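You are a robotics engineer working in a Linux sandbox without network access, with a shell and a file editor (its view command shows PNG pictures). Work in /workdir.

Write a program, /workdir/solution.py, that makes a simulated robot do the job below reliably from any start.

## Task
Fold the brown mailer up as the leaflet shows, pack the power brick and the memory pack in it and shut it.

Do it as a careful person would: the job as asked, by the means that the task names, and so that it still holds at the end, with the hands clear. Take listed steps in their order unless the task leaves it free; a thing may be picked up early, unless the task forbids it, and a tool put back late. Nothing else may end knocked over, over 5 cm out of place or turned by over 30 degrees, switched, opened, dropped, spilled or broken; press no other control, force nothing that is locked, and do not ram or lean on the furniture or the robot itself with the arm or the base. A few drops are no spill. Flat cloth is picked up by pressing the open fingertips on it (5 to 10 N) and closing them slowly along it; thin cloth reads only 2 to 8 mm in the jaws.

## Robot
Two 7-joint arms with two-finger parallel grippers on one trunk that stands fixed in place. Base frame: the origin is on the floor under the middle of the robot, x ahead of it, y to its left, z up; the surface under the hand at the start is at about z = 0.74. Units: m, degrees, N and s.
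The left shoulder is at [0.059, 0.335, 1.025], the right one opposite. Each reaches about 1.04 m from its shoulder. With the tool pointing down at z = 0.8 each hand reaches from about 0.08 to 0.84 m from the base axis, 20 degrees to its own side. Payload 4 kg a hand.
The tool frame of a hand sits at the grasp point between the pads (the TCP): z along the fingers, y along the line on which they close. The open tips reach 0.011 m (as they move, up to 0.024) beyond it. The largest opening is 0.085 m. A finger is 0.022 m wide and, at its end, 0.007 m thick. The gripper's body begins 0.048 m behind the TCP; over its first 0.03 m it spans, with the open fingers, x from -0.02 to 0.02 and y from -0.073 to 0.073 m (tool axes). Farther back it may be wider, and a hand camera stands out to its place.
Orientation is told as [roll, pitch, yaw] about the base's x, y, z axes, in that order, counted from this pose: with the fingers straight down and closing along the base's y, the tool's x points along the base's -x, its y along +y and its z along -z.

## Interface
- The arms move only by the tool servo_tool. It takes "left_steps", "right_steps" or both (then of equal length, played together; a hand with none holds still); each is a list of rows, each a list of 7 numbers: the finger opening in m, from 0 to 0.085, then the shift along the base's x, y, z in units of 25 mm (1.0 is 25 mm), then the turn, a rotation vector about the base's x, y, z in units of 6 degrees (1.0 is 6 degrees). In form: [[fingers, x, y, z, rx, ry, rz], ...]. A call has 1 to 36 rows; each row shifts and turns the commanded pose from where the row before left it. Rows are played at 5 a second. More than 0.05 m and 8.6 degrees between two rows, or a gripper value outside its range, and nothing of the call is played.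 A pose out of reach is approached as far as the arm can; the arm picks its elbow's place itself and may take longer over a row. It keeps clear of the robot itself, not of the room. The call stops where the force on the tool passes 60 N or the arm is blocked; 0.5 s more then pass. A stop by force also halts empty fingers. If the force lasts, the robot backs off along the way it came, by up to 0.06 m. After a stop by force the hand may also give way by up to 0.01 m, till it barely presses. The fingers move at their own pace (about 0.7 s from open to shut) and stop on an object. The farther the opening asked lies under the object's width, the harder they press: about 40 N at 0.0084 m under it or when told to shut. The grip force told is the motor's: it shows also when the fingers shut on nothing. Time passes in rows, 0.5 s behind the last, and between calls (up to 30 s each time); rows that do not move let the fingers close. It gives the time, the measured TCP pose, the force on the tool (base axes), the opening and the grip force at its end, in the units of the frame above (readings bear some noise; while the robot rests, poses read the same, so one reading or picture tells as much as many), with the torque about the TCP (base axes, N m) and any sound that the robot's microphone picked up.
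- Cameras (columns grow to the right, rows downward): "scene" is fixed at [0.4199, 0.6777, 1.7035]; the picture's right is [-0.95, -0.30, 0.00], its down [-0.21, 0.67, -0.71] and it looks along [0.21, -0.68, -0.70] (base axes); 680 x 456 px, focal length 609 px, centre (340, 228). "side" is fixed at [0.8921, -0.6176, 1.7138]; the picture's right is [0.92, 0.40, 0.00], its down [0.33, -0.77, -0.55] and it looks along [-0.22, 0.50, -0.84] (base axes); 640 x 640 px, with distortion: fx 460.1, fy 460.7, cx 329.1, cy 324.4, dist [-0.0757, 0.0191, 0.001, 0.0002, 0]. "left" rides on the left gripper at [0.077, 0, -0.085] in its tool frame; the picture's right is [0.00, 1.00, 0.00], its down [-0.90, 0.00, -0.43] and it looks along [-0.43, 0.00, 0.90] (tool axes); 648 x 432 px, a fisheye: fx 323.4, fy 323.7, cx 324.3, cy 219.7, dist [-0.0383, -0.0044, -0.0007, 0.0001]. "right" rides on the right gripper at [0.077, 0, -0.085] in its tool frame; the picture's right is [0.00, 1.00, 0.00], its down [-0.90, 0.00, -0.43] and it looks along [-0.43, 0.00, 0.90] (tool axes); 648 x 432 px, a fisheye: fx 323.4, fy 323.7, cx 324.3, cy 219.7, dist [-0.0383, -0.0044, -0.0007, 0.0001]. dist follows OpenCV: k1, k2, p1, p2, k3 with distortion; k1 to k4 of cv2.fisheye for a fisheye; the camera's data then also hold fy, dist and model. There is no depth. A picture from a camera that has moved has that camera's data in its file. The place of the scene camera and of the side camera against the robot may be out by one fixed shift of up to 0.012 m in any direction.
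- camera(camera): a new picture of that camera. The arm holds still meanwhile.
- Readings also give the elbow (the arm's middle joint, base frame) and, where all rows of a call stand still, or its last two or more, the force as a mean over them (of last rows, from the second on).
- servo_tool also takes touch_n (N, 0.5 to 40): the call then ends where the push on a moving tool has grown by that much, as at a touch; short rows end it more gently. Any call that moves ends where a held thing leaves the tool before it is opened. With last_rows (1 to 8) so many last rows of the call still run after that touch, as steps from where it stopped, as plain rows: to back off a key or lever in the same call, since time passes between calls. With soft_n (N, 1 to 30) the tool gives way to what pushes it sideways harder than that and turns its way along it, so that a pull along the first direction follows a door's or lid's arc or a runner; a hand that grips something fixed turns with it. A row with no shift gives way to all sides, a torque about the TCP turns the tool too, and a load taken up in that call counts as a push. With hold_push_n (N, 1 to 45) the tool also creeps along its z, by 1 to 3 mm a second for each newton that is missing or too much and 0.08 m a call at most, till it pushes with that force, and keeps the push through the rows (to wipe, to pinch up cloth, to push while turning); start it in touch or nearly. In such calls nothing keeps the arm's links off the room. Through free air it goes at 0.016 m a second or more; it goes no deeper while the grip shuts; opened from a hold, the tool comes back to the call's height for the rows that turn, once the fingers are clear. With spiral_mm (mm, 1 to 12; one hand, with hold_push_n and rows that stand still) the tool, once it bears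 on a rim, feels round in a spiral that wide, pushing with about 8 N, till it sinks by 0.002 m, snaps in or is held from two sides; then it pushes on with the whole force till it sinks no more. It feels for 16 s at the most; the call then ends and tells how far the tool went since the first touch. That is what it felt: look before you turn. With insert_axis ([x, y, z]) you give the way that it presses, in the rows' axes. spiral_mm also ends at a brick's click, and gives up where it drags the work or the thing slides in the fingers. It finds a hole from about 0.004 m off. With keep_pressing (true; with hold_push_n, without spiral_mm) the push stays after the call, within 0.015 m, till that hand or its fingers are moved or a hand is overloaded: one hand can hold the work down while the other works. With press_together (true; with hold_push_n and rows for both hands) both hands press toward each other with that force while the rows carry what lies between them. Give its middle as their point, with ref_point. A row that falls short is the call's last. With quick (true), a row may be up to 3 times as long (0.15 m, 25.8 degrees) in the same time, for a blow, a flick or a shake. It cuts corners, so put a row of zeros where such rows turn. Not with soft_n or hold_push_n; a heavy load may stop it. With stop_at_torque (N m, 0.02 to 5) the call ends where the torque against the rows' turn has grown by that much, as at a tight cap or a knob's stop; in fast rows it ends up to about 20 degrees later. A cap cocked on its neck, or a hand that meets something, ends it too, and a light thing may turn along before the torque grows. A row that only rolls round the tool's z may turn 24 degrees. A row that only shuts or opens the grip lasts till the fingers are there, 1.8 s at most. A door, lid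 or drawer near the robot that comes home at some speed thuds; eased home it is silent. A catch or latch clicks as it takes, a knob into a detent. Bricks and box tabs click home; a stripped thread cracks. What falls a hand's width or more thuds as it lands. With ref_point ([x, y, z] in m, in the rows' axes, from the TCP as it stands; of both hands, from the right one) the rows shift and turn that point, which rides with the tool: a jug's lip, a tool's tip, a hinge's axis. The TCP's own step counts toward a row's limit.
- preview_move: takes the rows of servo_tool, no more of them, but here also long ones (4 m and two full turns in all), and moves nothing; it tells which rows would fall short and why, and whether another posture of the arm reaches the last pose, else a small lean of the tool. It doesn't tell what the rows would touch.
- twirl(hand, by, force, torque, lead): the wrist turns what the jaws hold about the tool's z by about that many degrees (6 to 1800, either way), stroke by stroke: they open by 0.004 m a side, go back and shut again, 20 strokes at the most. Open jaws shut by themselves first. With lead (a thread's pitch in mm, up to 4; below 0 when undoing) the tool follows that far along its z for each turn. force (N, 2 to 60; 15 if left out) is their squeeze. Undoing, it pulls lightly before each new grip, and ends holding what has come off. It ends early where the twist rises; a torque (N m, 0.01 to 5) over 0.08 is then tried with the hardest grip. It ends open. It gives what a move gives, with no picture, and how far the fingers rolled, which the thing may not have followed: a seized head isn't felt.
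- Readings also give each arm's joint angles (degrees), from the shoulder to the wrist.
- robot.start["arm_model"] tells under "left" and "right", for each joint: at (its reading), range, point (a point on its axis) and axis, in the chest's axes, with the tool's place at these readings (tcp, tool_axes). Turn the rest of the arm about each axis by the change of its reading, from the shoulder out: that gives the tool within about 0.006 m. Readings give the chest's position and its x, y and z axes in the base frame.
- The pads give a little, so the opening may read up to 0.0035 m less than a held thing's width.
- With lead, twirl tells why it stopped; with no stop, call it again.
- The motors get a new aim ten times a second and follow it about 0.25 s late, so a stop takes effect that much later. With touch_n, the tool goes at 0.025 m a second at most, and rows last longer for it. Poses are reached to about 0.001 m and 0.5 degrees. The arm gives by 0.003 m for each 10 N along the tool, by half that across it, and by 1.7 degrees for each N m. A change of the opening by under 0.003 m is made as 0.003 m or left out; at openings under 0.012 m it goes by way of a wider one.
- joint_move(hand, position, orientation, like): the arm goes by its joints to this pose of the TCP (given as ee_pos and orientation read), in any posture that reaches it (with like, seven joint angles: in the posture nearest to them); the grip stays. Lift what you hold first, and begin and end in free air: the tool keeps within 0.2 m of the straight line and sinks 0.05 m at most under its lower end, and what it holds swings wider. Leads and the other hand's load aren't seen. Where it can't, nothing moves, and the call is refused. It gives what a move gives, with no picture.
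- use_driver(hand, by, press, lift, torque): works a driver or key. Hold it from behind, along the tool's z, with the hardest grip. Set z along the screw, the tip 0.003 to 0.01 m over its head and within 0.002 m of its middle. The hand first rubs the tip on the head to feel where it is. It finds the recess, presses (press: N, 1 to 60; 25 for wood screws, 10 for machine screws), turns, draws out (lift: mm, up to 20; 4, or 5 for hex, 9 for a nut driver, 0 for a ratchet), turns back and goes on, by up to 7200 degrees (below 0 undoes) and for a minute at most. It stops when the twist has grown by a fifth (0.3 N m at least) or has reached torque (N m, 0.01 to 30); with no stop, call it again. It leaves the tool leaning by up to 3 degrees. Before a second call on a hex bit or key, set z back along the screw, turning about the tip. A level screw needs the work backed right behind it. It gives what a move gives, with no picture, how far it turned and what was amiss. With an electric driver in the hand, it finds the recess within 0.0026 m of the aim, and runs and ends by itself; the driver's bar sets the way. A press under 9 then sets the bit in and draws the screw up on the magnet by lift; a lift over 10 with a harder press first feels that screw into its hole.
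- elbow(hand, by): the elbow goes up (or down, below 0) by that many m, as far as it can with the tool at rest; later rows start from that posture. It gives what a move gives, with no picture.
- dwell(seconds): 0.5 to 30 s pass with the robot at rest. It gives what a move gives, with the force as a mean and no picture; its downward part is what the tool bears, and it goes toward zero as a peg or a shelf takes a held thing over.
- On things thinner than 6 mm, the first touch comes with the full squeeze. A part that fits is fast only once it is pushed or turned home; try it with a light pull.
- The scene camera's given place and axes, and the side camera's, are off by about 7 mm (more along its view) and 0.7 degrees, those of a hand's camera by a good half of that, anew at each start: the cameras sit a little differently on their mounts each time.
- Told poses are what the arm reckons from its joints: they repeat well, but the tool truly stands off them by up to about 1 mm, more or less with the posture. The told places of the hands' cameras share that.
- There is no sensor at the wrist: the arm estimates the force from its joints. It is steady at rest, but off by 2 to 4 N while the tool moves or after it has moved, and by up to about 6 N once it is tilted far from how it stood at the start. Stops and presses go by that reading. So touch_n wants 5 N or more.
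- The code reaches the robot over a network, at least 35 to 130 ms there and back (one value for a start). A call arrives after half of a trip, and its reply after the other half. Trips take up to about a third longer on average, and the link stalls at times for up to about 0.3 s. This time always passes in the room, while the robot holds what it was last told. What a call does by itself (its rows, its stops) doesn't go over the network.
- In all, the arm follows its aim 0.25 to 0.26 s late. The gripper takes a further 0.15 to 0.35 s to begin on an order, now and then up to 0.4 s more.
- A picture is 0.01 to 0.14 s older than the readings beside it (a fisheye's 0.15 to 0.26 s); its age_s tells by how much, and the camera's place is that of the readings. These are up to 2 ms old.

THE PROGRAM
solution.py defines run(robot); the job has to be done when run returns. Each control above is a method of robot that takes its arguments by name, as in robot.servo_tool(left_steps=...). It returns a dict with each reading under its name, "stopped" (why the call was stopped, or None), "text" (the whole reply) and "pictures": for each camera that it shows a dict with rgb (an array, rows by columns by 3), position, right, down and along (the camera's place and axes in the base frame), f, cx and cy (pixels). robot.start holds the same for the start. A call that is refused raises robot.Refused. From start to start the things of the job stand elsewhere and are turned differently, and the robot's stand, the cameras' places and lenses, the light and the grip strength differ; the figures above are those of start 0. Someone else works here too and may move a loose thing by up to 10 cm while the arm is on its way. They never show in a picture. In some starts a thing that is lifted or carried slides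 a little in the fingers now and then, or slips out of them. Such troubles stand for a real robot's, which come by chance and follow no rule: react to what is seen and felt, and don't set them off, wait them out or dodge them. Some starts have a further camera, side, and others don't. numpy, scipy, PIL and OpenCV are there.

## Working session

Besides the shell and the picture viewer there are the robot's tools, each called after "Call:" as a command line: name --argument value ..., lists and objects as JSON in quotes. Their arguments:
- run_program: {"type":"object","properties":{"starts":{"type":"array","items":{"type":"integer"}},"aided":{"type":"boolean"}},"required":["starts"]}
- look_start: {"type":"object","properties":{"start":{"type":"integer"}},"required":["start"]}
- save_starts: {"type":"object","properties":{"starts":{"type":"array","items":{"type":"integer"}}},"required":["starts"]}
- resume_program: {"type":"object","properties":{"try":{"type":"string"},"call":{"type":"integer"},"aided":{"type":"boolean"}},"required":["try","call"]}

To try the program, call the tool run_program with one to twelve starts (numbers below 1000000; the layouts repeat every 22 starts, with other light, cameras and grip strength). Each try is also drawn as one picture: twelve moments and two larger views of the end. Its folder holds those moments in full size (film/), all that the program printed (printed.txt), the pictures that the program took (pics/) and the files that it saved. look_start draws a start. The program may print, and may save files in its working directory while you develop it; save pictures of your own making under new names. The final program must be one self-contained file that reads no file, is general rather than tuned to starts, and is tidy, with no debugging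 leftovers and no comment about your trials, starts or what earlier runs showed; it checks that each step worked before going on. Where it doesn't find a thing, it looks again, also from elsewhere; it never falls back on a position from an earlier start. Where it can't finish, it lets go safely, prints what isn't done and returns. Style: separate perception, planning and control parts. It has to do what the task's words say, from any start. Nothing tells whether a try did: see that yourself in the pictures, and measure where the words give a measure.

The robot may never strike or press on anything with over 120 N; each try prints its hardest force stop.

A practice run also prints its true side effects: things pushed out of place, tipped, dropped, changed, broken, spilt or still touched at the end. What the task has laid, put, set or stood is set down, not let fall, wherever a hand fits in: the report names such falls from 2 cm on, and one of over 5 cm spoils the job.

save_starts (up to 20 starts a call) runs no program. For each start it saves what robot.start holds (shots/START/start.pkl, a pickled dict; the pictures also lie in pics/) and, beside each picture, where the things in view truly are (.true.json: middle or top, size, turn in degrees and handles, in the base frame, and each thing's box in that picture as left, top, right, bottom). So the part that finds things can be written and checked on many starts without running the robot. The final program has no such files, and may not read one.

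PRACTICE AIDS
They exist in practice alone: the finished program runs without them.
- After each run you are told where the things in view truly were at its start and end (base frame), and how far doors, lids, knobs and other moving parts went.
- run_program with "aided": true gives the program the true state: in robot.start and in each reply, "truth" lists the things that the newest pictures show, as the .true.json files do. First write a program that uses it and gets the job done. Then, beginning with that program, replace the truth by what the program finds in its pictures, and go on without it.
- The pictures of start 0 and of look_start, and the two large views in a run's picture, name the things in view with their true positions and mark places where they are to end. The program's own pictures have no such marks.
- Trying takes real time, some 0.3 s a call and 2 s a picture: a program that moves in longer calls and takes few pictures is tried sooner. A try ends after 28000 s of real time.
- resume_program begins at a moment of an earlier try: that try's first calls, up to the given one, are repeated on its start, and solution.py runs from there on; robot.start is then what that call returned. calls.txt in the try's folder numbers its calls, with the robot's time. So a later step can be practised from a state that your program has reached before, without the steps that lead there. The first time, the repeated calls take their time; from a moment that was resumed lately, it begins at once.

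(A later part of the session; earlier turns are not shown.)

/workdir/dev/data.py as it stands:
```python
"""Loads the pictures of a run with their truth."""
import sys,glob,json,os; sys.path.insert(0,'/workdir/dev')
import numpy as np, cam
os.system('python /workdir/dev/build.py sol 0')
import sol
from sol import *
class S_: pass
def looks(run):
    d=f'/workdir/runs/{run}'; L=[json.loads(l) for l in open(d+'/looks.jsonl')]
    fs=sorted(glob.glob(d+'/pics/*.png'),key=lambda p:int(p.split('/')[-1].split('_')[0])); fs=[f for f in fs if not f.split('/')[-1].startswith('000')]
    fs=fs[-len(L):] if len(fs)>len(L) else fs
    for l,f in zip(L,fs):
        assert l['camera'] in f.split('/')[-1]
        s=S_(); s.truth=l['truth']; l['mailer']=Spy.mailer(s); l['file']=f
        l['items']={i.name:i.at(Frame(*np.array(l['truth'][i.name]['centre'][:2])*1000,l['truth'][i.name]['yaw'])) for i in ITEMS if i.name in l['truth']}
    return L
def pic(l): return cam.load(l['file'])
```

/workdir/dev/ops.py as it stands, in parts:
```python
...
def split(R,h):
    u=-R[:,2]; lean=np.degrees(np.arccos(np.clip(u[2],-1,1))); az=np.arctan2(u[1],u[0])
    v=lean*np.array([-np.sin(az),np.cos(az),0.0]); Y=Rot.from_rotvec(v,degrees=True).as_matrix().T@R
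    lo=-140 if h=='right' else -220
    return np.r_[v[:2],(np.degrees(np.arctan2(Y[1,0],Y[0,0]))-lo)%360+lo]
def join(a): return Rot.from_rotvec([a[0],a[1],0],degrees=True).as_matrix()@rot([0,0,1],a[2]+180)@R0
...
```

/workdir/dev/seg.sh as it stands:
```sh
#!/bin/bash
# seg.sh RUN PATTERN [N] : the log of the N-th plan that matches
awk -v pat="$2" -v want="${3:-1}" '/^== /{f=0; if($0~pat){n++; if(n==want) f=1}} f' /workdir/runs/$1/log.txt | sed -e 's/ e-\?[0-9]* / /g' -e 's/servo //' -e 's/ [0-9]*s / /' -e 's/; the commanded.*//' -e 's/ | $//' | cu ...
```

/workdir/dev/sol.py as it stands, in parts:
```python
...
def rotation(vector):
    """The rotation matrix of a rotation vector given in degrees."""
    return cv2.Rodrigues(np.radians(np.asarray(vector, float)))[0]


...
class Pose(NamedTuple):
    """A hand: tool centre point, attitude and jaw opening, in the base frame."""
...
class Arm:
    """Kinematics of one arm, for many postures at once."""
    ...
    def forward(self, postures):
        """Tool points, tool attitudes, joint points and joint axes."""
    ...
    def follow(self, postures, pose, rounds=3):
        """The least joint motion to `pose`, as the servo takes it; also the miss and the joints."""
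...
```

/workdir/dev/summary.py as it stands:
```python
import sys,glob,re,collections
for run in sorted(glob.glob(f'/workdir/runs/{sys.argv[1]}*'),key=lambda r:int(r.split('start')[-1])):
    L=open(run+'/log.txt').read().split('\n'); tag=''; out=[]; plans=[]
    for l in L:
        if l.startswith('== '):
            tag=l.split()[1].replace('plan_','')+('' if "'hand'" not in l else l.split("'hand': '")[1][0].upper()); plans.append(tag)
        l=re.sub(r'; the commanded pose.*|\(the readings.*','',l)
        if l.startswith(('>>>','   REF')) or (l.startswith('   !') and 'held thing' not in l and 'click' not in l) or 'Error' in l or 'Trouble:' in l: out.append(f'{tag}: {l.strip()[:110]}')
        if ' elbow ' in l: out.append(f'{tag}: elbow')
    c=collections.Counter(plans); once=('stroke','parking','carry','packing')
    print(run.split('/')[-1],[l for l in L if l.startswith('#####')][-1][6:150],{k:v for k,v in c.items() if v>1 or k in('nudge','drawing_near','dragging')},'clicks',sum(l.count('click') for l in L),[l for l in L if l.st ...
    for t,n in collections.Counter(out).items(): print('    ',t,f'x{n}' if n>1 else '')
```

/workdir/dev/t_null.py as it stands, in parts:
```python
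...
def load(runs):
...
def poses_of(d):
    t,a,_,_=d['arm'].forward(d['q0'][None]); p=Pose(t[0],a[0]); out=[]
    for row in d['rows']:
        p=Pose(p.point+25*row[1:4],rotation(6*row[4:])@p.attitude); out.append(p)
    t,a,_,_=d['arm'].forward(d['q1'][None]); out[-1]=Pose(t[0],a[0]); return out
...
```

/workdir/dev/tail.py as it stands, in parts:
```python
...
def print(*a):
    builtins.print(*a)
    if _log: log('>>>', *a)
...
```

Call:
run_program --starts '[4,6,10,0]' --aided true

```text
start 4: the program ran to its end; ended at 1105 s after 497 calls; force stops 0; side effects: none; picture: runs/054_start4/film.png
truly, at the start (base frame, m): brown mailer middle [0.569, 0.202, 0.741], turned 179.0 degrees; power brick middle [0.679, 0.453, 0.752], turned 41.0 degrees; brown mailer inside top [0.569, 0.198, 0.743], turned 179.0 degrees; memory pack middle [0.586, -0.292, 0.749], turned 71.0 degrees; brown mailer tuck flap middle [0.563, -0.078, 0.741], turned to -0.0 degrees (shut 90.0, open 0.0); brown mailer lid middle [0.565, 0.013, 0.741], turned to -0.0 degrees (shut 90.0, open 0.0); brown mailer front wall middle [0.571, 0.297, 0.741], turned to 0.0 degrees (shut 90.0, open 0.0); brown mailer right lid wing middle [0.448, 0.014, 0.741], turned to 0.0 degrees (shut 90.0, open 0.0); brown mailer right front ear middle [0.443, 0.299, 0.741], turned to -0.0 degrees (shut 90.0, open 0.0); brown mailer left lid wing middle [0.682, 0.01, 0.741], turned to 0.0 degrees (shut 90.0, open 0.0); brown mailer back wall middle [0.567, 0.106, 0.741], turned to -0.0 degrees (shut 90.0, open 0.0); brown mailer right outer wall middle [0.432, 0.205, 0.741], turned to 0.0 degrees (shut 90.0, open 0.0); brown mailer right back ear middle [0.44, 0.111, 0.741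], turned to 0.0 degrees (shut 90.0, open 0.0); brown mailer right wall top middle [0.394, 0.206, 0.741], turned to 0.0 degrees (shut 90.0, open 0.0); brown mailer left front ear middle [0.698, 0.293, 0.741], turned to -0.0 degrees (shut 90.0, open 0.0); brown mailer right inner wall middle [0.357, 0.206, 0.741], turned to 0.0 degrees (shut 90.0, open 0.0)
truly, at the end (base frame, m): brown mailer middle [0.555, 0.119, 0.741], turned -87.0 degrees; power brick middle [0.559, 0.135, 0.755], turned 3.0 degrees; brown mailer inside top [0.559, 0.119, 0.743], turned -87.0 degrees; memory pack middle [0.565, 0.066, 0.752], turned -173.0 degrees; brown mailer left lid wing middle [0.59, 0.211, 0.871], turned to 93.5 degrees (shut 90.0, open 0.0); brown mailer tuck flap middle [0.594, 0.121, 0.944], turned to 61.4 degrees (shut 90.0, open 0.0); brown mailer left wall top middle [0.551, 0.219, 0.809], turned to 92.6 degrees (shut 90.0, open 0.0); brown mailer right lid wing middle [0.598, 0.03, 0.871], turned to 92.8 degrees (shut 90.0, open 0.0); brown mailer left front ear middle [0.517, 0.217, 0.774], turned to 89.6 degrees (shut 90.0, open 0.0); brown mailer left outer wall middle [0.551, 0.222, 0.776], turned to 89.6 degrees (shut 90.0, open 0.0); brown mailer lid middle [0.619, 0.122, 0.869], turned to -1.0 degrees (shut 90.0, open 0.0); brown mailer left inner wall middle [0.551, 0.215, 0.776], turned to 86.8 degrees (shut 90.0, open 0.0); brown mailer right wall top middle [0.56, 0.019, 0.809], turned to 90.7 degrees (shut 90.0, open 0.0); brown mailer left back ear middle [0.585, 0.22, 0.774], turned to 89.5 degrees (shut 90.0, open 0.0); brown mailer right front ear middle [0.526, 0.017, 0.774], turned to 89.6 degrees (shut 90.0, open 0.0); brown mailer right outer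 wall middle [0.56, 0.015, 0.776], turned to 89.6 degrees (shut 90.0, open 0.0)
truly, parts that move: brown mailer tuck flap turns from 90 (shut) to 0 (open) degrees: -0 at the start, -0 to 108.3 on the way, 61.4 at the end; brown mailer lid turns from 90 (shut) to 0 (open) degrees: -0 at the start, -3.2 to 13.8 on the way, -1 at the end; brown mailer front wall turns from 90 (shut) to 0 (open) degrees: 0 at the start, 0 to 135.6 on the way, 90.5 at the end; brown mailer right lid wing turns from 90 (shut) to 0 (open) degrees: 0 at the start, 0 to 158.9 on the way, 92.8 at the end; brown mailer right front ear turns from 90 (shut) to 0 (open) degrees: -0 at the start, -2.3 to 147.7 on the way, 89.6 at the end; brown mailer left lid wing turns from 90 (shut) to 0 (open) degrees: 0 at the start, -1 to 159.9 on the way, 93.5 at the end; brown mailer back wall turns from 90 (shut) to 0 (open) degrees: -0 at the start, -0 to 137 on the way, 89.5 at the end; brown mailer right outer wall turns from 90 (shut) to 0 (open) degrees: 0 at the start, 0 to 93.1 on the way, 89.6 at the end
Trying again: the right hand does not hold what it should
Trying again: stopped in row 15 (right hand): the arm was blocked (upper arm on something outside); the commanded pose is now the measured one
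Trying again: stopped in row 17 (right hand): the arm was blocked; the commanded pose is now the measured one
Trying again: a pose is out of reach
Trying again: a pose is out of reach
Trying again: a pose is out of reach

start 6: the program ran to its end; ended at 1050 s after 495 calls; force stops 0; side effects: none; picture: runs/054_start6/film.png
truly, at the start (base frame, m): brown mailer middle [0.483, 0.045, 0.741], turned -122.0 degrees; power brick middle [0.698, 0.312, 0.752], turned 180.0 degrees; brown mailer inside top [0.486, 0.043, 0.743], turned -122.0 degrees; memory pack middle [0.569, -0.351, 0.749], turned 84.0 degrees; brown mailer right inner wall middle [0.371, -0.135, 0.741], turned to 0.0 degrees (shut 90.0, open 0.0); brown mailer right wall top middle [0.39, -0.104, 0.741], turned to 0.0 degrees (shut 90.0, open 0.0); brown mailer right back ear middle [0.495, -0.113, 0.741], turned to 0.0 degrees (shut 90.0, open 0.0); brown mailer right outer wall middle [0.41, -0.072, 0.741], turned to 0.0 degrees (shut 90.0, open 0.0); brown mailer right lid wing middle [0.582, -0.155, 0.741], turned to 0.0 degrees (shut 90.0, open 0.0); brown mailer right front ear middle [0.335, -0.014, 0.741], turned to -0.0 degrees (shut 90.0, open 0.0); brown mailer back wall middle [0.564, -0.006, 0.741], turned to -0.0 degrees (shut 90.0, open 0.0); brown mailer lid middle [0.644, -0.055, 0.741], turned to -0.0 degrees (shut 90.0, open 0.0); brown mailer front wall middle [0.402, 0.095, 0.741], turned to 0.0 degrees (shut 90.0, open 0.0); brown mailer tuck flap middle [0.72, -0.103, 0.741], turned to -0.0 degrees (shut 90.0, open 0.0)
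truly, at the end (base frame, m): brown mailer middle [0.553, 0.068, 0.741], turned -88.0 degrees; brown mailer inside top [0.557, 0.068, 0.743], turned -88.0 degrees; memory pack middle [0.56, 0.015, 0.752], turned -174.0 degrees; brown mailer left wall top middle [0.549, 0.168, 0.809], turned to 92.5 degrees (shut 90.0, open 0.0); brown mailer right wall top middle [0.556, -0.032, 0.81], turned to 89.8 degrees (shut 90.0, open 0.0); brown mailer left front ear middle [0.515, 0.167, 0.775], turned to 89.5 degrees (shut 90.0, open 0.0); brown mailer right front ear middle [0.521, -0.033, 0.775], turned to 89.5 degrees (shut 90.0, open 0.0); brown mailer left outer wall middle [0.549, 0.172, 0.776], turned to 89.6 degrees (shut 90.0, open 0.0); brown mailer left lid wing middle [0.55, 0.159, 0.782], turned to 92.6 degrees (shut 90.0, open 0.0); brown mailer right lid wing middle [0.556, -0.023, 0.782], turned to 91.8 degrees (shut 90.0, open 0.0); brown mailer right outer wall middle [0.556, -0.035, 0.776], turned to 89.6 degrees (shut 90.0, open 0.0); brown mailer left inner wall middle [0.549, 0.164, 0.776], turned to 86.9 degrees (shut 90.0, open 0.0); brown mailer right inner wall middle [0.556, -0.028, 0.776], turned to 89.6 degrees (shut 90.0, open 0.0); brown mailer left back ear middle [0.582, 0.169, 0.774], turned to 89.6 degrees (shut 90.0, open 0.0); brown mailer right back ear middle [0.589, -0.031, 0.774], turned to 89.6 degrees (shut 90.0, open 0.0); brown mailer lid middle [0.553, 0.068, 0.808], turned to 90.6 degrees (shut 90.0, open 0.0)
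truly, parts that move: brown mailer right inner wall turns from 90 (shut) to 0 (open) degrees: 0 at the start, 0 to 109.6 on the way, 89.6 at the end; brown mailer right wall top turns from 90 (shut) to 0 (open) degrees: 0 at the start, 0 to 98.4 on the way, 89.8 at the end; brown mailer right back ear turns from 90 (shut) to 0 (open) degrees: 0 at the start, -1.1 to 149.3 on the way, 89.6 at the end; brown mailer right outer wall turns from 90 (shut) to 0 (open) degrees: 0 at the start, 0 to 93.2 on the way, 89.6 at the end; brown mailer right lid wing turns from 90 (shut) to 0 (open) degrees: 0 at the start, 0 to 157.8 on the way, 91.8 at the end; brown mailer right front ear turns from 90 (shut) to 0 (open) degrees: -0 at the start, -2.3 to 147.5 on the way, 89.5 at the end; brown mailer back wall turns from 90 (shut) to 0 (open) degrees: -0 at the start, -0 to 137.1 on the way, 91.1 at the end; brown mailer lid turns from 90 (shut) to 0 (open) degrees: -0 at the start, -3.4 to 90.6 on the way, 90.6 at the end
Trying again: the left hand does not hold what it should
Trying again: the left hand does not hold what it should
Trying again: the left hand does not hold what it should
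Trying again: stopped in row 16 (right hand): the arm was blocked; the commanded pose is now the measured one
Trying again: the left hand does not hold what it should

start 10: the program ran to its end; ended at 1030 s after 452 calls; force stops 0; side effects: none; picture: runs/054_start10/film.png
truly, at the start (base frame, m): brown mailer middle [0.574, -0.013, 0.741], turned 121.0 degrees; power brick middle [0.668, 0.404, 0.752], turned -75.0 degrees; brown mailer inside top [0.571, -0.015, 0.743], turned 121.0 degrees; memory pack middle [0.831, -0.333, 0.749], turned 69.0 degrees; brown mailer left lid wing middle [0.472, -0.212, 0.741], turned to 0.0 degrees (shut 90.0, open 0.0); brown mailer left back ear middle [0.559, -0.171, 0.741], turned to 0.0 degrees (shut 90.0, open 0.0); brown mailer right inner wall middle [0.465, 0.168, 0.741], turned to 0.0 degrees (shut 90.0, open 0.0); brown mailer left inner wall middle [0.683, -0.194, 0.741], turned to 0.0 degrees (shut 90.0, open 0.0); brown mailer left wall top middle [0.664, -0.163, 0.741], turned to 0.0 degrees (shut 90.0, open 0.0); brown mailer left outer wall middle [0.645, -0.131, 0.741], turned to -0.0 degrees (shut 90.0, open 0.0); brown mailer right wall top middle [0.484, 0.137, 0.741], turned to 0.0 degrees (shut 90.0, open 0.0); brown mailer right outer wall middle [0.503, 0.105, 0.741], turned to 0.0 degrees (shut 90.0, open 0.0); brown mailer right front ear middle [0.589, 0.145, 0.741], turned to -0.0 degrees (shut 90.0, open 0.0); brown mailer lid middle [0.412, -0.111, 0.741], turned to -0.0 degrees (shut 90.0, open 0.0); brown mailer back wall middle [0.492, -0.063, 0.741], turned to -0.0 degrees (shut 90.0, open 0.0); brown mailer tuck flap middle [0.335, -0.158, 0.741], turned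 to -0.0 degrees (shut 90.0, open 0.0)
truly, at the end (base frame, m): brown mailer middle [0.554, 0.063, 0.741], turned -89.0 degrees; power brick middle [0.558, 0.078, 0.755], turned -180.0 degrees; memory pack middle [0.56, 0.008, 0.752], turned -177.0 degrees; brown mailer right wall top middle [0.555, -0.037, 0.809], turned to 90.8 degrees (shut 90.0, open 0.0); brown mailer left wall top middle [0.553, 0.163, 0.809], turned to 92.6 degrees (shut 90.0, open 0.0); brown mailer right front ear middle [0.521, -0.038, 0.775], turned to 89.5 degrees (shut 90.0, open 0.0); brown mailer right outer wall middle [0.555, -0.041, 0.776], turned to 89.6 degrees (shut 90.0, open 0.0); brown mailer left outer wall middle [0.553, 0.166, 0.776], turned to 89.6 degrees (shut 90.0, open 0.0); brown mailer right lid wing middle [0.555, -0.028, 0.782], turned to 92.6 degrees (shut 90.0, open 0.0); brown mailer left lid wing middle [0.554, 0.154, 0.782], turned to 91.5 degrees (shut 90.0, open 0.0); brown mailer right inner wall middle [0.555, -0.033, 0.776], turned to 88.6 degrees (shut 90.0, open 0.0); brown mailer left inner wall middle [0.553, 0.159, 0.776], turned to 86.8 degrees (shut 90.0, open 0.0); brown mailer right back ear middle [0.588, -0.037, 0.774], turned to 89.6 degrees (shut 90.0, open 0.0); brown mailer left back ear middle [0.586, 0.163, 0.774], turned to 89.6 degrees (shut 90.0, open 0.0); brown mailer lid middle [0.554, 0.063, 0.807], turned to 91.1 degrees (shut 90.0, open 0.0); brown mailer front wall middle [0.492, 0.062, 0.775], turned to 89.2 degrees (shut 90.0, open 0.0)
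truly, parts that move: brown mailer left lid wing turns from 90 (shut) to 0 (open) degrees: 0 at the start, -1.2 to 157.7 on the way, 91.5 at the end; brown mailer left back ear turns from 90 (shut) to 0 (open) degrees: 0 at the start, -3.7 to 150.9 on the way, 89.6 at the end; brown mailer right inner wall turns from 90 (shut) to 0 (open) degrees: 0 at the start, -0.1 to 109.2 on the way, 88.6 at the end; brown mailer left inner wall turns from 90 (shut) to 0 (open) degrees: 0 at the start, 0 to 108.7 on the way, 86.8 at the end; brown mailer left wall top turns from 90 (shut) to 0 (open) degrees: 0 at the start, 0 to 98.4 on the way, 92.6 at the end; brown mailer left outer wall turns from 90 (shut) to 0 (open) degrees: -0 at the start, -0.1 to 90.4 on the way, 89.6 at the end; brown mailer right wall top turns from 90 (shut) to 0 (open) degrees: 0 at the start, -0.1 to 98.6 on the way, 90.8 at the end; brown mailer right outer wall turns from 90 (shut) to 0 (open) degrees: 0 at the start, 0 to 93.1 on the way, 89.6 at the end
Trying again: stopped in row 16 (right hand): the arm was blocked (upper arm on something outside); the commanded pose is now the measured one

start 0: the program ran to its end; ended at 894 s after 375 calls; force stops 0; side effects: none; picture: runs/054_start0/film.png
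truly, at the start (base frame, m): brown mailer middle [0.594, -0.115, 0.741], turned -87.0 degrees; power brick middle [0.768, 0.203, 0.752], turned 158.0 degrees; brown mailer inside top [0.598, -0.114, 0.743], turned -87.0 degrees; memory pack middle [0.815, -0.488, 0.749], turned 138.0 degrees; brown mailer right inner wall middle [0.604, -0.326, 0.741], turned to 0.0 degrees (shut 90.0, open 0.0); brown mailer right wall top middle [0.602, -0.289, 0.741], turned to 0.0 degrees (shut 90.0, open 0.0); brown mailer right front ear middle [0.506, -0.246, 0.741], turned to -0.0 degrees (shut 90.0, open 0.0); brown mailer right outer wall middle [0.6, -0.252, 0.741], turned to 0.0 degrees (shut 90.0, open 0.0); brown mailer right back ear middle [0.694, -0.238, 0.741], turned to 0.0 degrees (shut 90.0, open 0.0); brown mailer front wall middle [0.499, -0.119, 0.741], turned to 0.0 degrees (shut 90.0, open 0.0); brown mailer right lid wing middle [0.789, -0.223, 0.741], turned to 0.0 degrees (shut 90.0, open 0.0)
truly, at the end (base frame, m): brown mailer middle [0.567, 0.042, 0.741], turned -89.0 degrees; power brick middle [0.571, 0.059, 0.755], turned -179.0 degrees; brown mailer inside top [0.571, 0.042, 0.743], turned -89.0 degrees; memory pack middle [0.573, -0.013, 0.752], turned -177.0 degrees; brown mailer right wall top middle [0.568, -0.058, 0.809], turned to 90.5 degrees (shut 90.0, open 0.0); brown mailer left wall top middle [0.566, 0.143, 0.809], turned to 93.0 degrees (shut 90.0, open 0.0); brown mailer right front ear middle [0.534, -0.058, 0.775], turned to 89.5 degrees (shut 90.0, open 0.0); brown mailer left front ear middle [0.532, 0.142, 0.775], turned to 89.5 degrees (shut 90.0, open 0.0); brown mailer right outer wall middle [0.568, -0.061, 0.776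], turned to 89.6 degrees (shut 90.0, open 0.0); brown mailer right lid wing middle [0.569, -0.049, 0.782], turned to 91.2 degrees (shut 90.0, open 0.0); brown mailer left outer wall middle [0.566, 0.146, 0.776], turned to 89.6 degrees (shut 90.0, open 0.0); brown mailer left lid wing middle [0.567, 0.133, 0.782], turned to 92.1 degrees (shut 90.0, open 0.0); brown mailer right inner wall middle [0.568, -0.054, 0.776], turned to 88.9 degrees (shut 90.0, open 0.0); brown mailer left inner wall middle [0.566, 0.139, 0.776], turned to 86.4 degrees (shut 90.0, open 0.0); brown mailer left back ear middle [0.599, 0.143, 0.774], turned to 89.6 degrees (shut 90.0, open 0.0); brown mailer right back ear middle [0.601, -0.057, 0.774], turned to 89.6 degrees (shut 90.0, open 0.0)
truly, parts that move: brown mailer right inner wall turns from 90 (shut) to 0 (open) degrees: 0 at the start, 0 to 109.9 on the way, 88.9 at the end; brown mailer right wall top turns from 90 (shut) to 0 (open) degrees: 0 at the start, 0 to 99 on the way, 90.5 at the end; brown mailer right front ear turns from 90 (shut) to 0 (open) degrees: -0 at the start, -2.2 to 147.1 on the way, 89.5 at the end; brown mailer right outer wall turns from 90 (shut) to 0 (open) degrees: 0 at the start, 0 to 93.3 on the way, 89.6 at the end; brown mailer right back ear turns from 90 (shut) to 0 (open) degrees: 0 at the start, -1.1 to 147 on the way, 89.6 at the end; brown mailer front wall turns from 90 (shut) to 0 (open) degrees: 0 at the start, 0 to 135.5 on the way, 89.2 at the end; brown mailer right lid wing turns from 90 (shut) to 0 (open) degrees: 0 at the start, 0 to 157.3 on the way, 91.2 at the end; brown mailer left inner wall turns from 90 (shut) to 0 (open) degrees: 0 at the start, 0 to 110.1 on the way, 86.4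 at the end
```

```bash
cd /workdir; python dev/summary.py 054
```

```text
054_start0 END real 1064s (567.0,42.3,-89.0) front=89 back=91 lid=91 flap=88 LFE=90 LBE=90 LW=92 LO=90 LT=93 LI=86 RFE=90 RBE=90 RW=91 RO=90 RT=90 RI=89 {'carry': 2, 'packing': 2, 'nudge': 1} clicks 4 ['  table [463.2, 975.0, -752.1, 529.2]']
054_start4 FAILED real 1253s {'parking': 2, 'carry': 2, 'outer_wallR': 3, 'packing': 2, 'nudge': 1, 'lid': 3} clicks 4 ['  table [313.5, 834.0, -547.2, 731.0]']
     parking: >>> Trying again: the right hand does not hold what it should 
     earsR: elbow 
     outer_wallR: ! the right upper arm leant on something, up to 58 N 
     outer_wallR: ! stopped in row 15 (right hand): the arm was blocked (upper arm on something outside) 
     outer_wallR: >>> Trying again: stopped in row 15 (right hand): the arm was blocked (upper arm on something outside) 
     outer_wallR: elbow x49
     outer_wallR: ! right hand out of reach, approached as far as the arm can: row 1 x49
     outer_wallR: ! the right upper arm leant on something, up to 55 N 
     outer_wallR: ! stopped in row 17 (right hand): the arm was blocked 
     outer_wallR: >>> Trying again: stopped in row 17 (right hand): the arm was blocked 
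     lid: ! right hand out of reach, approached as far as the arm can: row 16 (row 16: joint 4 at its end (1 is at the s x3
     lid: >>> Trying again: a pose is out of reach x3
     lid: ! right hand out of reach, approached as far as the arm can: row 1 (row 1: joint 4 at its end (1 is at the sho x3
     lid: <run_path>.Trouble: the lid did not stay folded 
054_start6 END real 1149s (552.7,68.0,-88.0) front=89 back=91 lid=91 flap=89 LFE=90 LBE=90 LW=93 LO=90 LT=92 LI=87 RFE=90 RBE=90 RW=92 RO=90 RT=90 RI=90 {'parking': 5, 'stroke': 3, 'carry': 2, 'outer_wallR': 2, 'packing': 3, 'nudge': 1} clicks 4 ['  table [314.1, 807.0, -597.6, 679.7]']
     parking: >>> Trying again: the left hand does not hold what it should x3
     earsR: elbow 
     outer_wallR: ! the right upper arm leant on something, up to 71 N 
     outer_wallR: ! stopped in row 16 (right hand): the arm was blocked 
     outer_wallR: >>> Trying again: stopped in row 16 (right hand): the arm was blocked 
     outer_wallR: elbow x25
     outer_wallR: ! right hand out of reach, approached as far as the arm can: row 1 x24
     packing: >>> Trying again: the left hand does not hold what it should 
054_start10 END real 1199s (554.0,63.0,-89.0) front=89 back=91 lid=91 flap=88 LFE=90 LBE=90 LW=92 LO=90 LT=93 LI=87 RFE=90 RBE=90 RW=93 RO=90 RT=91 RI=89 {'stroke': 4, 'carry': 2, 'outer_wallR': 2, 'drawing_near': 1, 'packing': 2, 'nudge': 1} clicks 4 ['  table [413.0, 903.0, -601.8, 682.9]']
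     earsR: elbow 
     outer_wallR: ! the right upper arm leant on something, up to 68 N 
     outer_wallR: ! stopped in row 16 (right hand): the arm was blocked (upper arm on something outside) 
     outer_wallR: >>> Trying again: stopped in row 16 (right hand): the arm was blocked (upper arm on something outside) 
     outer_wallR: elbow x24
     outer_wallR: ! right hand out of reach, approached as far as the arm can: row 1 x23
```

```bash
cd /workdir && cat > /tmp/t.py <<'EOF'
import sys; sys.path.insert(0,'/workdir/dev')
from t_null import *
import t_null
for run in ('054_start4','054_start6','054_start10'):
    k=int(run.split('start')[1]); st=pickle.load(open(f'/workdir/shots/{k}/start.pkl','rb')); arm=Arm(st['arm_model']['right'],np.array(st['chest position']),np.array(st['chest axes']))
    C=[json.loads(l) for l in open(f'/workdir/runs/{run}/calls.jsonl')]; i=[i for i,c in enumerate(C) if c['r']['stopped'] and 'blocked' in c['r']['stopped']][0]
    c=C[i]; d=dict(arm=arm,rows=np.array(c['kw']['right_steps']),q0=np.array(C[i-1]['r']['right_joint angles']),q1=np.array(c['r']['right_joint angles']))
    print(run,c['n'],d['q0'],d['q1'],c['r']['right_elbow'],c['r']['right_ee_pos'],c['r']['t']-C[i-1]['r']['t'],'left',c['r']['left_elbow'],c['r']['left_ee_pos'])
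    q=d['q0'][None]; t,a,_,_=arm.forward(q); p=Pose(t[0],a[0])
    for n,row in enumerate(d['rows']):
        p=Pose(p.point+25*row[1:4],rotation(6*row[4:])@p.attitude); q,m,j=arm.follow(q,p)
        if k==6 and n%2: print('   ',n+1,np.round(q[0]),np.round(j[0,3]),np.round(j[0,5]),np.round(p.point),m.round(1))
    for c in C[i+1:i+5] if k==6 else []: print('  ',c['n'],c['name'],c['r']['right_joint angles'],c['r']['right_elbow'],c['r']['stopped'])
D=load(['054_start4','054_start6','054_start10','054_start0'])
for d in D:
    if d['moved']:
        q=d['q0'][None]; m=99
        for p in poses_of(d): q,miss,j=d['arm'].follow(q,p); m=min(m,abs(q[0,5]))
        if np.linalg.norm(d['e1']-j[0,3])>14: print(d['run'],d['h'],d['n'],len(d['rows']),round(d['dt'],1),np.round(d['q0']).astype(int),np.round(d['q1']).astype(int),np.round(d['q1']-q[0]).astype(int),np.round(d['e1']-j[0,3]),round(m))
EOF
python /tmp/t.py
```

```text
054_start4 177 [ 55.1  15.6  36.4  97.8  -1.7  49.1 -20.8] [-27.1  47.1 -28.5  93.6 -34.9  53.2 113.2] [0.3299, -0.4749, 1.3131] [0.5579, -0.1849, 0.893] 4.399999999999977 left [0.253, 0.2199, 1.3822] [0.4748, 0.1178, 0.8108]
054_start6 227 [ 45.7  13.4  25.8  99.    2.8  48.1 -23.2] [-35.3  52.1 -33.9  89.7 -27.7  57.7 115.8] [0.3251, -0.5259, 1.2859] [0.5586, -0.2325, 0.8871] 4.5 left [0.2591, 0.204, 1.3739] [0.4754, 0.0696, 0.8112]
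    2 [ 33.  14.  20. 101. -10.  46.   4.] [ 152. -276. 1432.] [ 431. -214. 1302.] [ 532. -174. 1012.] [0.]
    4 [ 21.  17.  14. 102. -23.  46.  31.] [ 178. -292. 1427.] [ 453. -263. 1277.] [ 536. -185.  989.] [0.]
    6 [  9.  21.   8. 102. -34.  49.  56.] [ 211. -313. 1417.] [ 475. -312. 1247.] [ 540. -196.  967.] [0.]
    8 [ -2.  27.   3. 101. -41.  53.  79.] [ 248. -341. 1401.] [ 497. -359. 1210.] [ 545. -207.  945.] [0.]
    10 [-10.  33.  -2.  99. -45.  57.  98.] [ 285. -377. 1378.] [ 518. -403. 1169.] [ 549. -218.  922.] [0.]
    12 [-17.  41.  -6.  95. -46.  62. 115.] [ 319. -417. 1345.] [ 539. -444. 1122.] [ 553. -229.  900.] [0.]
    14 [-23.  49. -10.  90. -46.  67. 129.] [ 348. -458. 1303.] [ 559. -481. 1071.] [ 558. -240.  878.] [0.]
    16 [-25.  56. -12.  88. -46.  67. 138.] [ 374. -482. 1261.] [ 569. -494. 1014.] [ 560. -240.  837.] [0.]
    18 [-25.  59. -12.  88. -46.  65. 141.] [ 386. -485. 1240.] [ 568. -489.  984.] [ 559. -235.  807.] [0.]
   228 servo_tool [-35.3, 52.1, -33.9, 89.7, -27.6, 57.7, 115.7] [0.3251, -0.5259, 1.2859] None
   229 servo_tool [-35.3, 52.1, -33.9, 89.7, -27.6, 57.7, 115.7] [0.3251, -0.5259, 1.2859] None
   230 servo_tool [-35.3, 52.1, -33.9, 89.7, -27.6, 57.7, 115.7] [0.3251, -0.5259, 1.2859] None
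   231 elbow [-22.3, 47.3, -10.8, 90.3, -45.0, 66.5, 129.0] [0.3429, -0.4519, 1.3109] None
054_start10 190 [ 45.7  12.7  26.2  99.9   3.   48.3 -22.9] [-35.7  50.5 -32.5  91.4 -28.9  56.9 116.1] [0.3181, -0.5231, 1.295] [0.5555, -0.2401, 0.8874] 4.600000000000023 left [0.25, 0.19, 1.373] [0.4761, 0.0634, 0.8106]
054_start4 right 79 16 3.9 [ 16   1 -12 112  14  48 -36] [  64   29    2  107   14   40 -163] [ 9 -1 13  0 -9 -2  8] [-29.  14.   2.] 41
054_start4 right 80 5 1.6 [  64   29    2  107   14   40 -163] [  68   39   12  110    5   26 -154] [  6   0   8   0 -11  -1  10] [-22.  13.  -2.] 27
054_start4 left 95 19 4.9 [ 38  -6  31 118   8  45 -11] [-24  61  14  82 -54  86 154] [-5 -1 -9  0  5 -5 -3] [-16.  26.   8.] 45
054_start4 right 133 19 4.6 [ 47  13  23 100   5  49 -28] [-15  76 -39  67 -22  49 107] [ -6   4 -14   0  17  -5 -10] [ -2. -41. -26.] 45
054_start4 right 140 17 4.3 [-18  54 -26  94 -47  45 129] [   7   46  -14  122 -107   22   89] [ 3 -1  4  0  2  3 -3] [-5. 16.  4.] 18
054_start4 left 156 19 4.6 [  7   8   5 105   0  45  -3] [-32  77 -34  58 -18  71 116] [-3  2 -8  0  8 -2 -4] [ -9.  20. -13.] 46
054_start4 right 207 17 4.0 [-21  41 -11  91 -44  67 120] [ 66  17  50  99  -8  49 -15] [ 21   3  28   1 -13   0  12] [-18.  46.  -8.] 47
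054_start4 left 211 16 3.9 [  4   8   1 105   1  45  -4] [  62   27   29  123    6   17 -137] [ 12   2  17   0 -24  -2  24] [-26. -33.  -6.] 19
054_start4 right 245 19 4.5 [-15  51  -3  87 -52  72 138] [ 69  18  56  99 -12  49 -12] [ 15   4  21   0 -11   1  10] [-13.  40.  -9.] 48
054_start4 left 249 16 3.8 [ 15   8  14 105  -2  45  -1] [  69   28   37  125   -4   14 -127] [ 10   2  14   0 -29  -1  29] [-24. -30.  -8.] 15
054_start4 right 253 18 4.2 [ 69  18  56  99 -12  49 -12] [-20  60 -15  88 -48  60 138] [-12   1 -21  -1  15 -12  -9] [-16. -77.  -8.] 48
054_start4 right 271 20 4.6 [-12  54  -7  90 -55  65 138] [ 66  18  52  98 -10  50 -13] [12  3 17  0 -9  1  8] [-11.  32.  -6.] 48
054_start4 left 279 17 4.1 [ -4   9  -8 104   4  46  -6] [-60  74 -49  75  -1  70 116] [ -7   7 -18   0  18  -2 -13] [-36.  41. -44.] 46
054_start6 right 130 16 3.7 [ 18   2 -10 112  14  48 -35] [  64   29    5  106   12   40 -162] [ 9  0 12  0 -9 -2  9] [-28.  15.   0.] 41
054_start6 right 131 5 1.6 [  64   29    5  106   12   40 -162] [  67   40   11  108    6   27 -156] [ 4  0  5  0 -7 -1  7] [-14.   9.  -1.] 28
054_start6 left 146 19 4.7 [ 15  -4  10 118   4  45  -7] [-35  61  -6  82 -41  76 145] [ -7   0 -12   0   8  -5  -5] [-22.  36.  -2.] 45
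054_start6 right 184 19 4.5 [ 45  11  23 101   6  48 -26] [-19  76 -38  67 -22  53 110] [ -7   4 -16   0  19  -5 -10] [ -5. -48. -27.] 45
054_start6 right 257 17 4.1 [-25  46 -10  88 -43  71 128] [ 65  16  51 100  -9  49 -12] [ 22   3  30   1 -13   0  12] [-16.  47.  -7.] 47
054_start6 left 261 16 3.9 [  6   8   1 104   3  46  -7] [  70   30   34  118    0   20 -134] [ 15   2  21   1 -29  -3  28] [-38. -40. -10.] 22
054_start6 right 265 18 4.3 [ 65  16  51 100  -9  49 -12] [-28  61 -19  87 -41  62 137] [-15   2 -25  -1  18 -13 -12] [-28. -88. -11.] 48
054_start6 right 284 20 5.4 [-22  54 -14  90 -47  64 137] [ 62  15  47 100  -6  48 -14] [ 19   2  25   1 -11   0  10] [-13.  37.  -6.] 47
054_start6 left 292 18 4.4 [ -3   8  -9 105   5  45  -9] [-55  71 -46  82  -7  63 118] [ -5   5 -12   0  13  -2 -10] [-22.  33. -31.] 45
054_start6 right 434 26 6.6 [  0  57 -17  58 -22  69   0] [ 42  36  -1 107 -87 -20 -57] [ 5  0  7  0 -1  4 -1] [-15.  15.   1.] 0
054_start10 right 89 27 6.0 [ 27  59 -78 117  91  99  38] [-30  42 -92  97  64  78 -70] [-1 -5  6  0 -5 -6  3] [-25.   9.  25.] 84
054_start10 right 147 19 4.7 [ 44  11  23 102   6  48 -25] [-19  76 -36  68 -23  54 111] [ -7   4 -16   0  18  -5 -10] [ -6. -48. -26.] 45
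054_start10 right 220 17 4.1 [-21  44  -2  90 -48  73 131] [ 69  18  59 101 -13  49  -8] [ 22   5  30   1 -14   1  14] [-15.  53. -10.] 47
054_start10 left 224 16 3.8 [  4   8  -3 104   4  45  -9] [  66   29   28  117    6   20 -140] [ 13   2  18   0 -24  -3  23] [-33. -34.  -7.] 23
054_start10 right 228 18 4.3 [ 69  18  59 101 -13  49  -8] [-26  59 -12  89 -47  64 142] [-14   1 -23  -1  15 -13 -10] [-28. -82.  -2.] 48
054_start10 right 245 20 5.4 [-24  54 -14  91 -48  63 137] [ 61  15  46 100  -6  48 -15] [ 19   2  25   1 -10   0  10] [-13.  37.  -5.] 47
054_start10 left 253 18 4.2 [ -9   9 -18 104   8  46 -13] [-56  75 -53  79   2  64 111] [-4  4 -9  0 10 -1 -8] [-16.  22. -29.] 45
054_start10 right 392 10 3.0 [ 26   9  -1 103  13  48 -34] [  0  55 -16  61 -24  67   1] [-3  1 -6  0  5 -1 -3] [  2. -15.  -4.] 49
054_start0 right 162 18 4.3 [ 10  13 -14  99  16  49 -32] [-50  80 -63  83  12  55  98] [ -4   7 -12   0  16   1 -12] [-13. -28. -47.] 44
054_start0 left 187 18 4.4 [ 10  10   1 103   4  46 -12] [-50  70 -43  80 -11  63 119] [ -7   5 -15   0  15  -4 -11] [-27.  43. -33.] 46
054_start0 left 301 20 4.6 [ -6  69 -39  50  68  65  97] [  7  48 -50 104  83  52  77] [-3  3 -6  0  3  5 -1] [ 16.  14. -14.] 25
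```

```bash
cd /workdir && cat > /tmp/t.py <<'EOF'
import sys; sys.path.insert(0,'/workdir/dev')
from t_null import *
D=[d for d in load(['054_start4','054_start6','054_start10','054_start0','052_start1','052_start3','052_start9']) if d['moved'] and len(d['rows'])>3]
R=[]
for d in D:
    q=d['q0'][None]; m=np.zeros(7)
    for p in poses_of(d): q2,miss,j=d['arm'].follow(q,p); m=np.maximum(m,np.abs(q2-q)[0]); q=q2
    R.append(np.r_[np.linalg.norm(d['e1']-j[0,3]),m,d['dt']-0.2*len(d['rows']),len(d['rows'])])
R=np.array(R); np.save('/tmp/R.npy',R)
for name,v in [('q7',R[:,7]),('q5',R[:,5]),('q1',R[:,1]),('q3',R[:,3]),('all',R[:,1:8].max(1))]:
    print(name,' '.join(f'{a}-{b}:{np.median(R[s,0]):.0f}/{np.percentile(R[s,0],90):.0f}/{R[s,0].max():.0f}({s.sum()})' for a,b in zip((0,5,7,8,9,10,11,12,13,15),(5,7,8,9,10,11,12,13,15,99)) for s in [(v>=a)&(v<b)] if s.any()))
EOF
python /tmp/t.py
```

```text
q7 0-5:1/3/54(1221) 5-7:1/4/53(253) 7-8:1/4/25(109) 8-9:2/6/13(66) 9-10:2/3/8(20) 10-11:2/5/8(44) 11-12:8/19/32(25) 12-13:18/56/86(30) 13-15:55/70/93(21) 15-99:8/34/42(8)
q5 0-5:1/4/56(1670) 5-7:5/56/93(81) 7-8:4/59/70(17) 8-9:1/12/42(9) 9-10:1/7/11(10) 10-11:7/25/31(4) 11-12:8/8/8(1) 12-13:16/16/16(1) 13-15:12/23/25(4)
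q1 0-5:1/4/56(1555) 5-7:2/40/93(159) 7-8:1/14/93(33) 8-9:1/7/13(7) 9-10:2/7/12(17) 10-11:4/11/12(10) 11-12:1/4/4(9) 12-13:1/1/1(4) 13-15:0/0/0(2) 15-99:1/1/1(1)
q3 0-5:1/4/93(1741) 5-7:1/29/86(22) 8-9:4/5/6(7) 9-10:2/4/5(9) 10-11:1/1/1(5) 11-12:1/7/11(8) 13-15:2/4/4(4) 15-99:1/1/1(1)
all 0-5:1/3/26(1079) 5-7:2/4/54(260) 7-8:1/3/6(139) 8-9:2/5/13(71) 9-10:2/5/8(49) 10-11:2/5/8(57) 11-12:4/12/32(47) 12-13:9/49/86(44) 13-15:21/64/93(36) 15-99:3/23/42(15)
```

```bash
cd /workdir && dev/seg.sh 054_start4 parking 1 | head -14; for n in 1 2 3 4; do dev/seg.sh 054_start6 parking $n | grep -vE "^  look|\(-?[0-9]+,-?[0-9]+,2[67][0-9]\)" | head -13; done;  dev/seg.sh 054_start6 packing 2 | grep -vE "^  look|\(-?[0-9]+,-?[0-9]+,2[67][0-9]\)" | head -14
```

```text
== plan_parking {'place': (693, -287, 139), 'heading': 0, 'lean': 0, 'flip': 0} {'left': (None, 99), 'right': (None, 91)}
[28] R15(-27,494,123) f[-1,-1,-1] g80 | (569.1,202.0,179.0)
  item memory pack [0.586, -0.292, 0.749] 71.0  ERR [-2.0 -1.0 +0.0] [0.83 0.43] 
[30] R5(-29,494,16) f[-1,1,6] g82
[31] R5(-30,492,15) f[3,-2,22] g45
>>> Trying again: the right hand does not hold what it should
[32] R4(-30,492,17) f[0,0,0] g57
[33] R5(-27,491,106) f[0,-1,0] g57
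[34] L4(52,-107,270) f[1,0,1] g0
[35] R14(44,352,269) f[-1,-1,-2] g0 | (569.0,202.0,178.9)
  look (569.0,202.0,178.9) 
  item memory pack [0.592, -0.311, 0.749] 66.0  ERR [-3.0 +0.0 -2.0] [0.81 0.44] 
== plan_parking {'place': (694, -348, 134), 'heading': 0, 'lean': 0, 'flip': 0} {'left': (None, 98), 'right': (None, 94)}
[28] R17(290,281,123) f[-1,-1,1] g81
  item memory pack [0.569, -0.351, 0.749] 84.0  ERR [+0.0 +0.0 +0.0] [0.83 0.43] 
[30] R5(290,282,13) f[0,0,2] g81 | (482.7,44.6,-121.9)
[31] R5(290,283,5) f[-1,0,1] g51
[32] R2(290,282,44) f[0,0,1] g51 | (482.8,44.6,-121.9)
[33] R8(221,387,44) f[2,0,1] g51 | (482.9,44.6,-121.9)
[34] R2(221,386,15) f[1,1,2] g51
[35] R3(221,387,5) f[0,1,1] g51
[36] R5(221,386,12) f[0,1,1] g77
[37] R6(222,386,143) f[0,1,1] g77
  item memory pack [0.695, -0.348, 0.749] 134.0  ERR [-2.5 +0.0 -1.0] [0.82 0.42] 
== plan_parking {'place': (714, 332, -135), 'heading': 0, 'lean': 0, 'flip': 0} {'left': (None, 96), 'right': (None, 95)}
[42] L11(-341,41,124) f[-1,0,-1] g81 | (482.7,44.7,-122.0)
  item power brick [0.698, 0.312, 0.752] 180.0  ERR [-0.5 -3.0 -2.0] [0.77 0.44] 
[44] L5(-341,41,14) f[0,0,0] g81
[45] L5(-341,41,5) f[0,-1,-1] g42
[46] L2(-340,41,44) f[-1,1,-3] g42
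[47] L20(-346,42,44) f[0,0,-1] g33
   ! stopped in row 5 (left hand): the held thing left the tool
>>> Trying again: the left hand does not hold what it should
[48] L4(-346,42,44) f[0,0,-1] g33
[49] L5(-346,42,134) f[1,1,-1] g33
  item power brick [0.699, 0.312, 0.752] 176.0  ERR [-2.0 -5.0 -2.0] [0.8  0.45] 
== plan_parking {'place': (714, 332, -135), 'heading': 0, 'lean': 0, 'flip': 0} {'left': (None, 97), 'right': (None, 95)}
[54] L11(-342,41,124) f[0,0,-3] g80 | (482.7,44.7,-122.0)
  item power brick [0.699, 0.312, 0.752] 176.0  ERR [+0.0 -3.0 -2.0] [0.77 0.44] 
[56] L5(-341,42,15) f[0,1,0] g80
[57] L5(-341,42,4) f[-1,1,0] g34
>>> Trying again: the left hand does not hold what it should
[58] L4(-341,42,4) f[0,1,0] g34
[59] L5(-340,42,94) f[0,0,-2] g34
  item power brick [0.637, 0.31, 0.752] -174.0  ERR [+0.0 -4.5 +0.0] [0.79 0.47] 
== plan_parking {'place': (694, 342, -134), 'heading': 0, 'lean': 0, 'flip': 0} {'left': (None, 96), 'right': (None, 94)}
[64] L10(-307,-10,125) f[-1,1,-1] g81 | (482.7,44.7,-122.0)
  item power brick [0.637, 0.31, 0.752] -174.0  ERR [+0.0 -1.0 +0.0] [0.77 0.44] 
[66] L5(-308,-9,15) f[0,1,-2] g81 | (482.8,44.6,-121.9)
[67] L5(-307,-9,5) f[0,0,-2] g42
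[68] L2(-307,-10,44) f[0,0,-2] g36
>>> Trying again: the left hand does not hold what it should
[69] L4(-307,-10,46) f[0,0,-2] g48
[70] L5(-308,-10,136) f[-1,1,-3] g48 | (482.7,44.7,-122.0)
  item power brick [0.634, 0.324, 0.752] 158.0  ERR [+0.0 -2.0 +0.0] [0.82 0.58] 
== plan_packing {'x': -16, 'heading': 180, 'lean': 18} {'left': (None, 84), 'right': (None, 91)}
[402] L24(-268,150,127) f[-1,1,-1] g80
  item power brick [0.695, 0.342, 0.752] 45.0  ERR [-2.5 -1.0 +0.0] [0.81 0.51] 
[404] L5(-267,149,17) f[-1,0,0] g80 | (552.4,68.0,-88.1)
[405] L5(-270,152,8) f[0,0,-1] g42
[406] L5(-270,152,102) f[-1,1,-3] g33 | (552.4,67.9,-88.0)
   ! stopped in row 5 (left hand): the held thing left the tool
>>> Trying again: the left hand does not hold what it should
[407] L4(-270,152,103) f[-1,0,-3] g33
[408] L5(-252,131,187) f[0,0,-2] g33 | (552.3,68.0,-88.0)
  item power brick [0.694, 0.341, 0.752] 45.0  ERR [+1.5 -3.5 +4.0] [0.8 0.5] 
```

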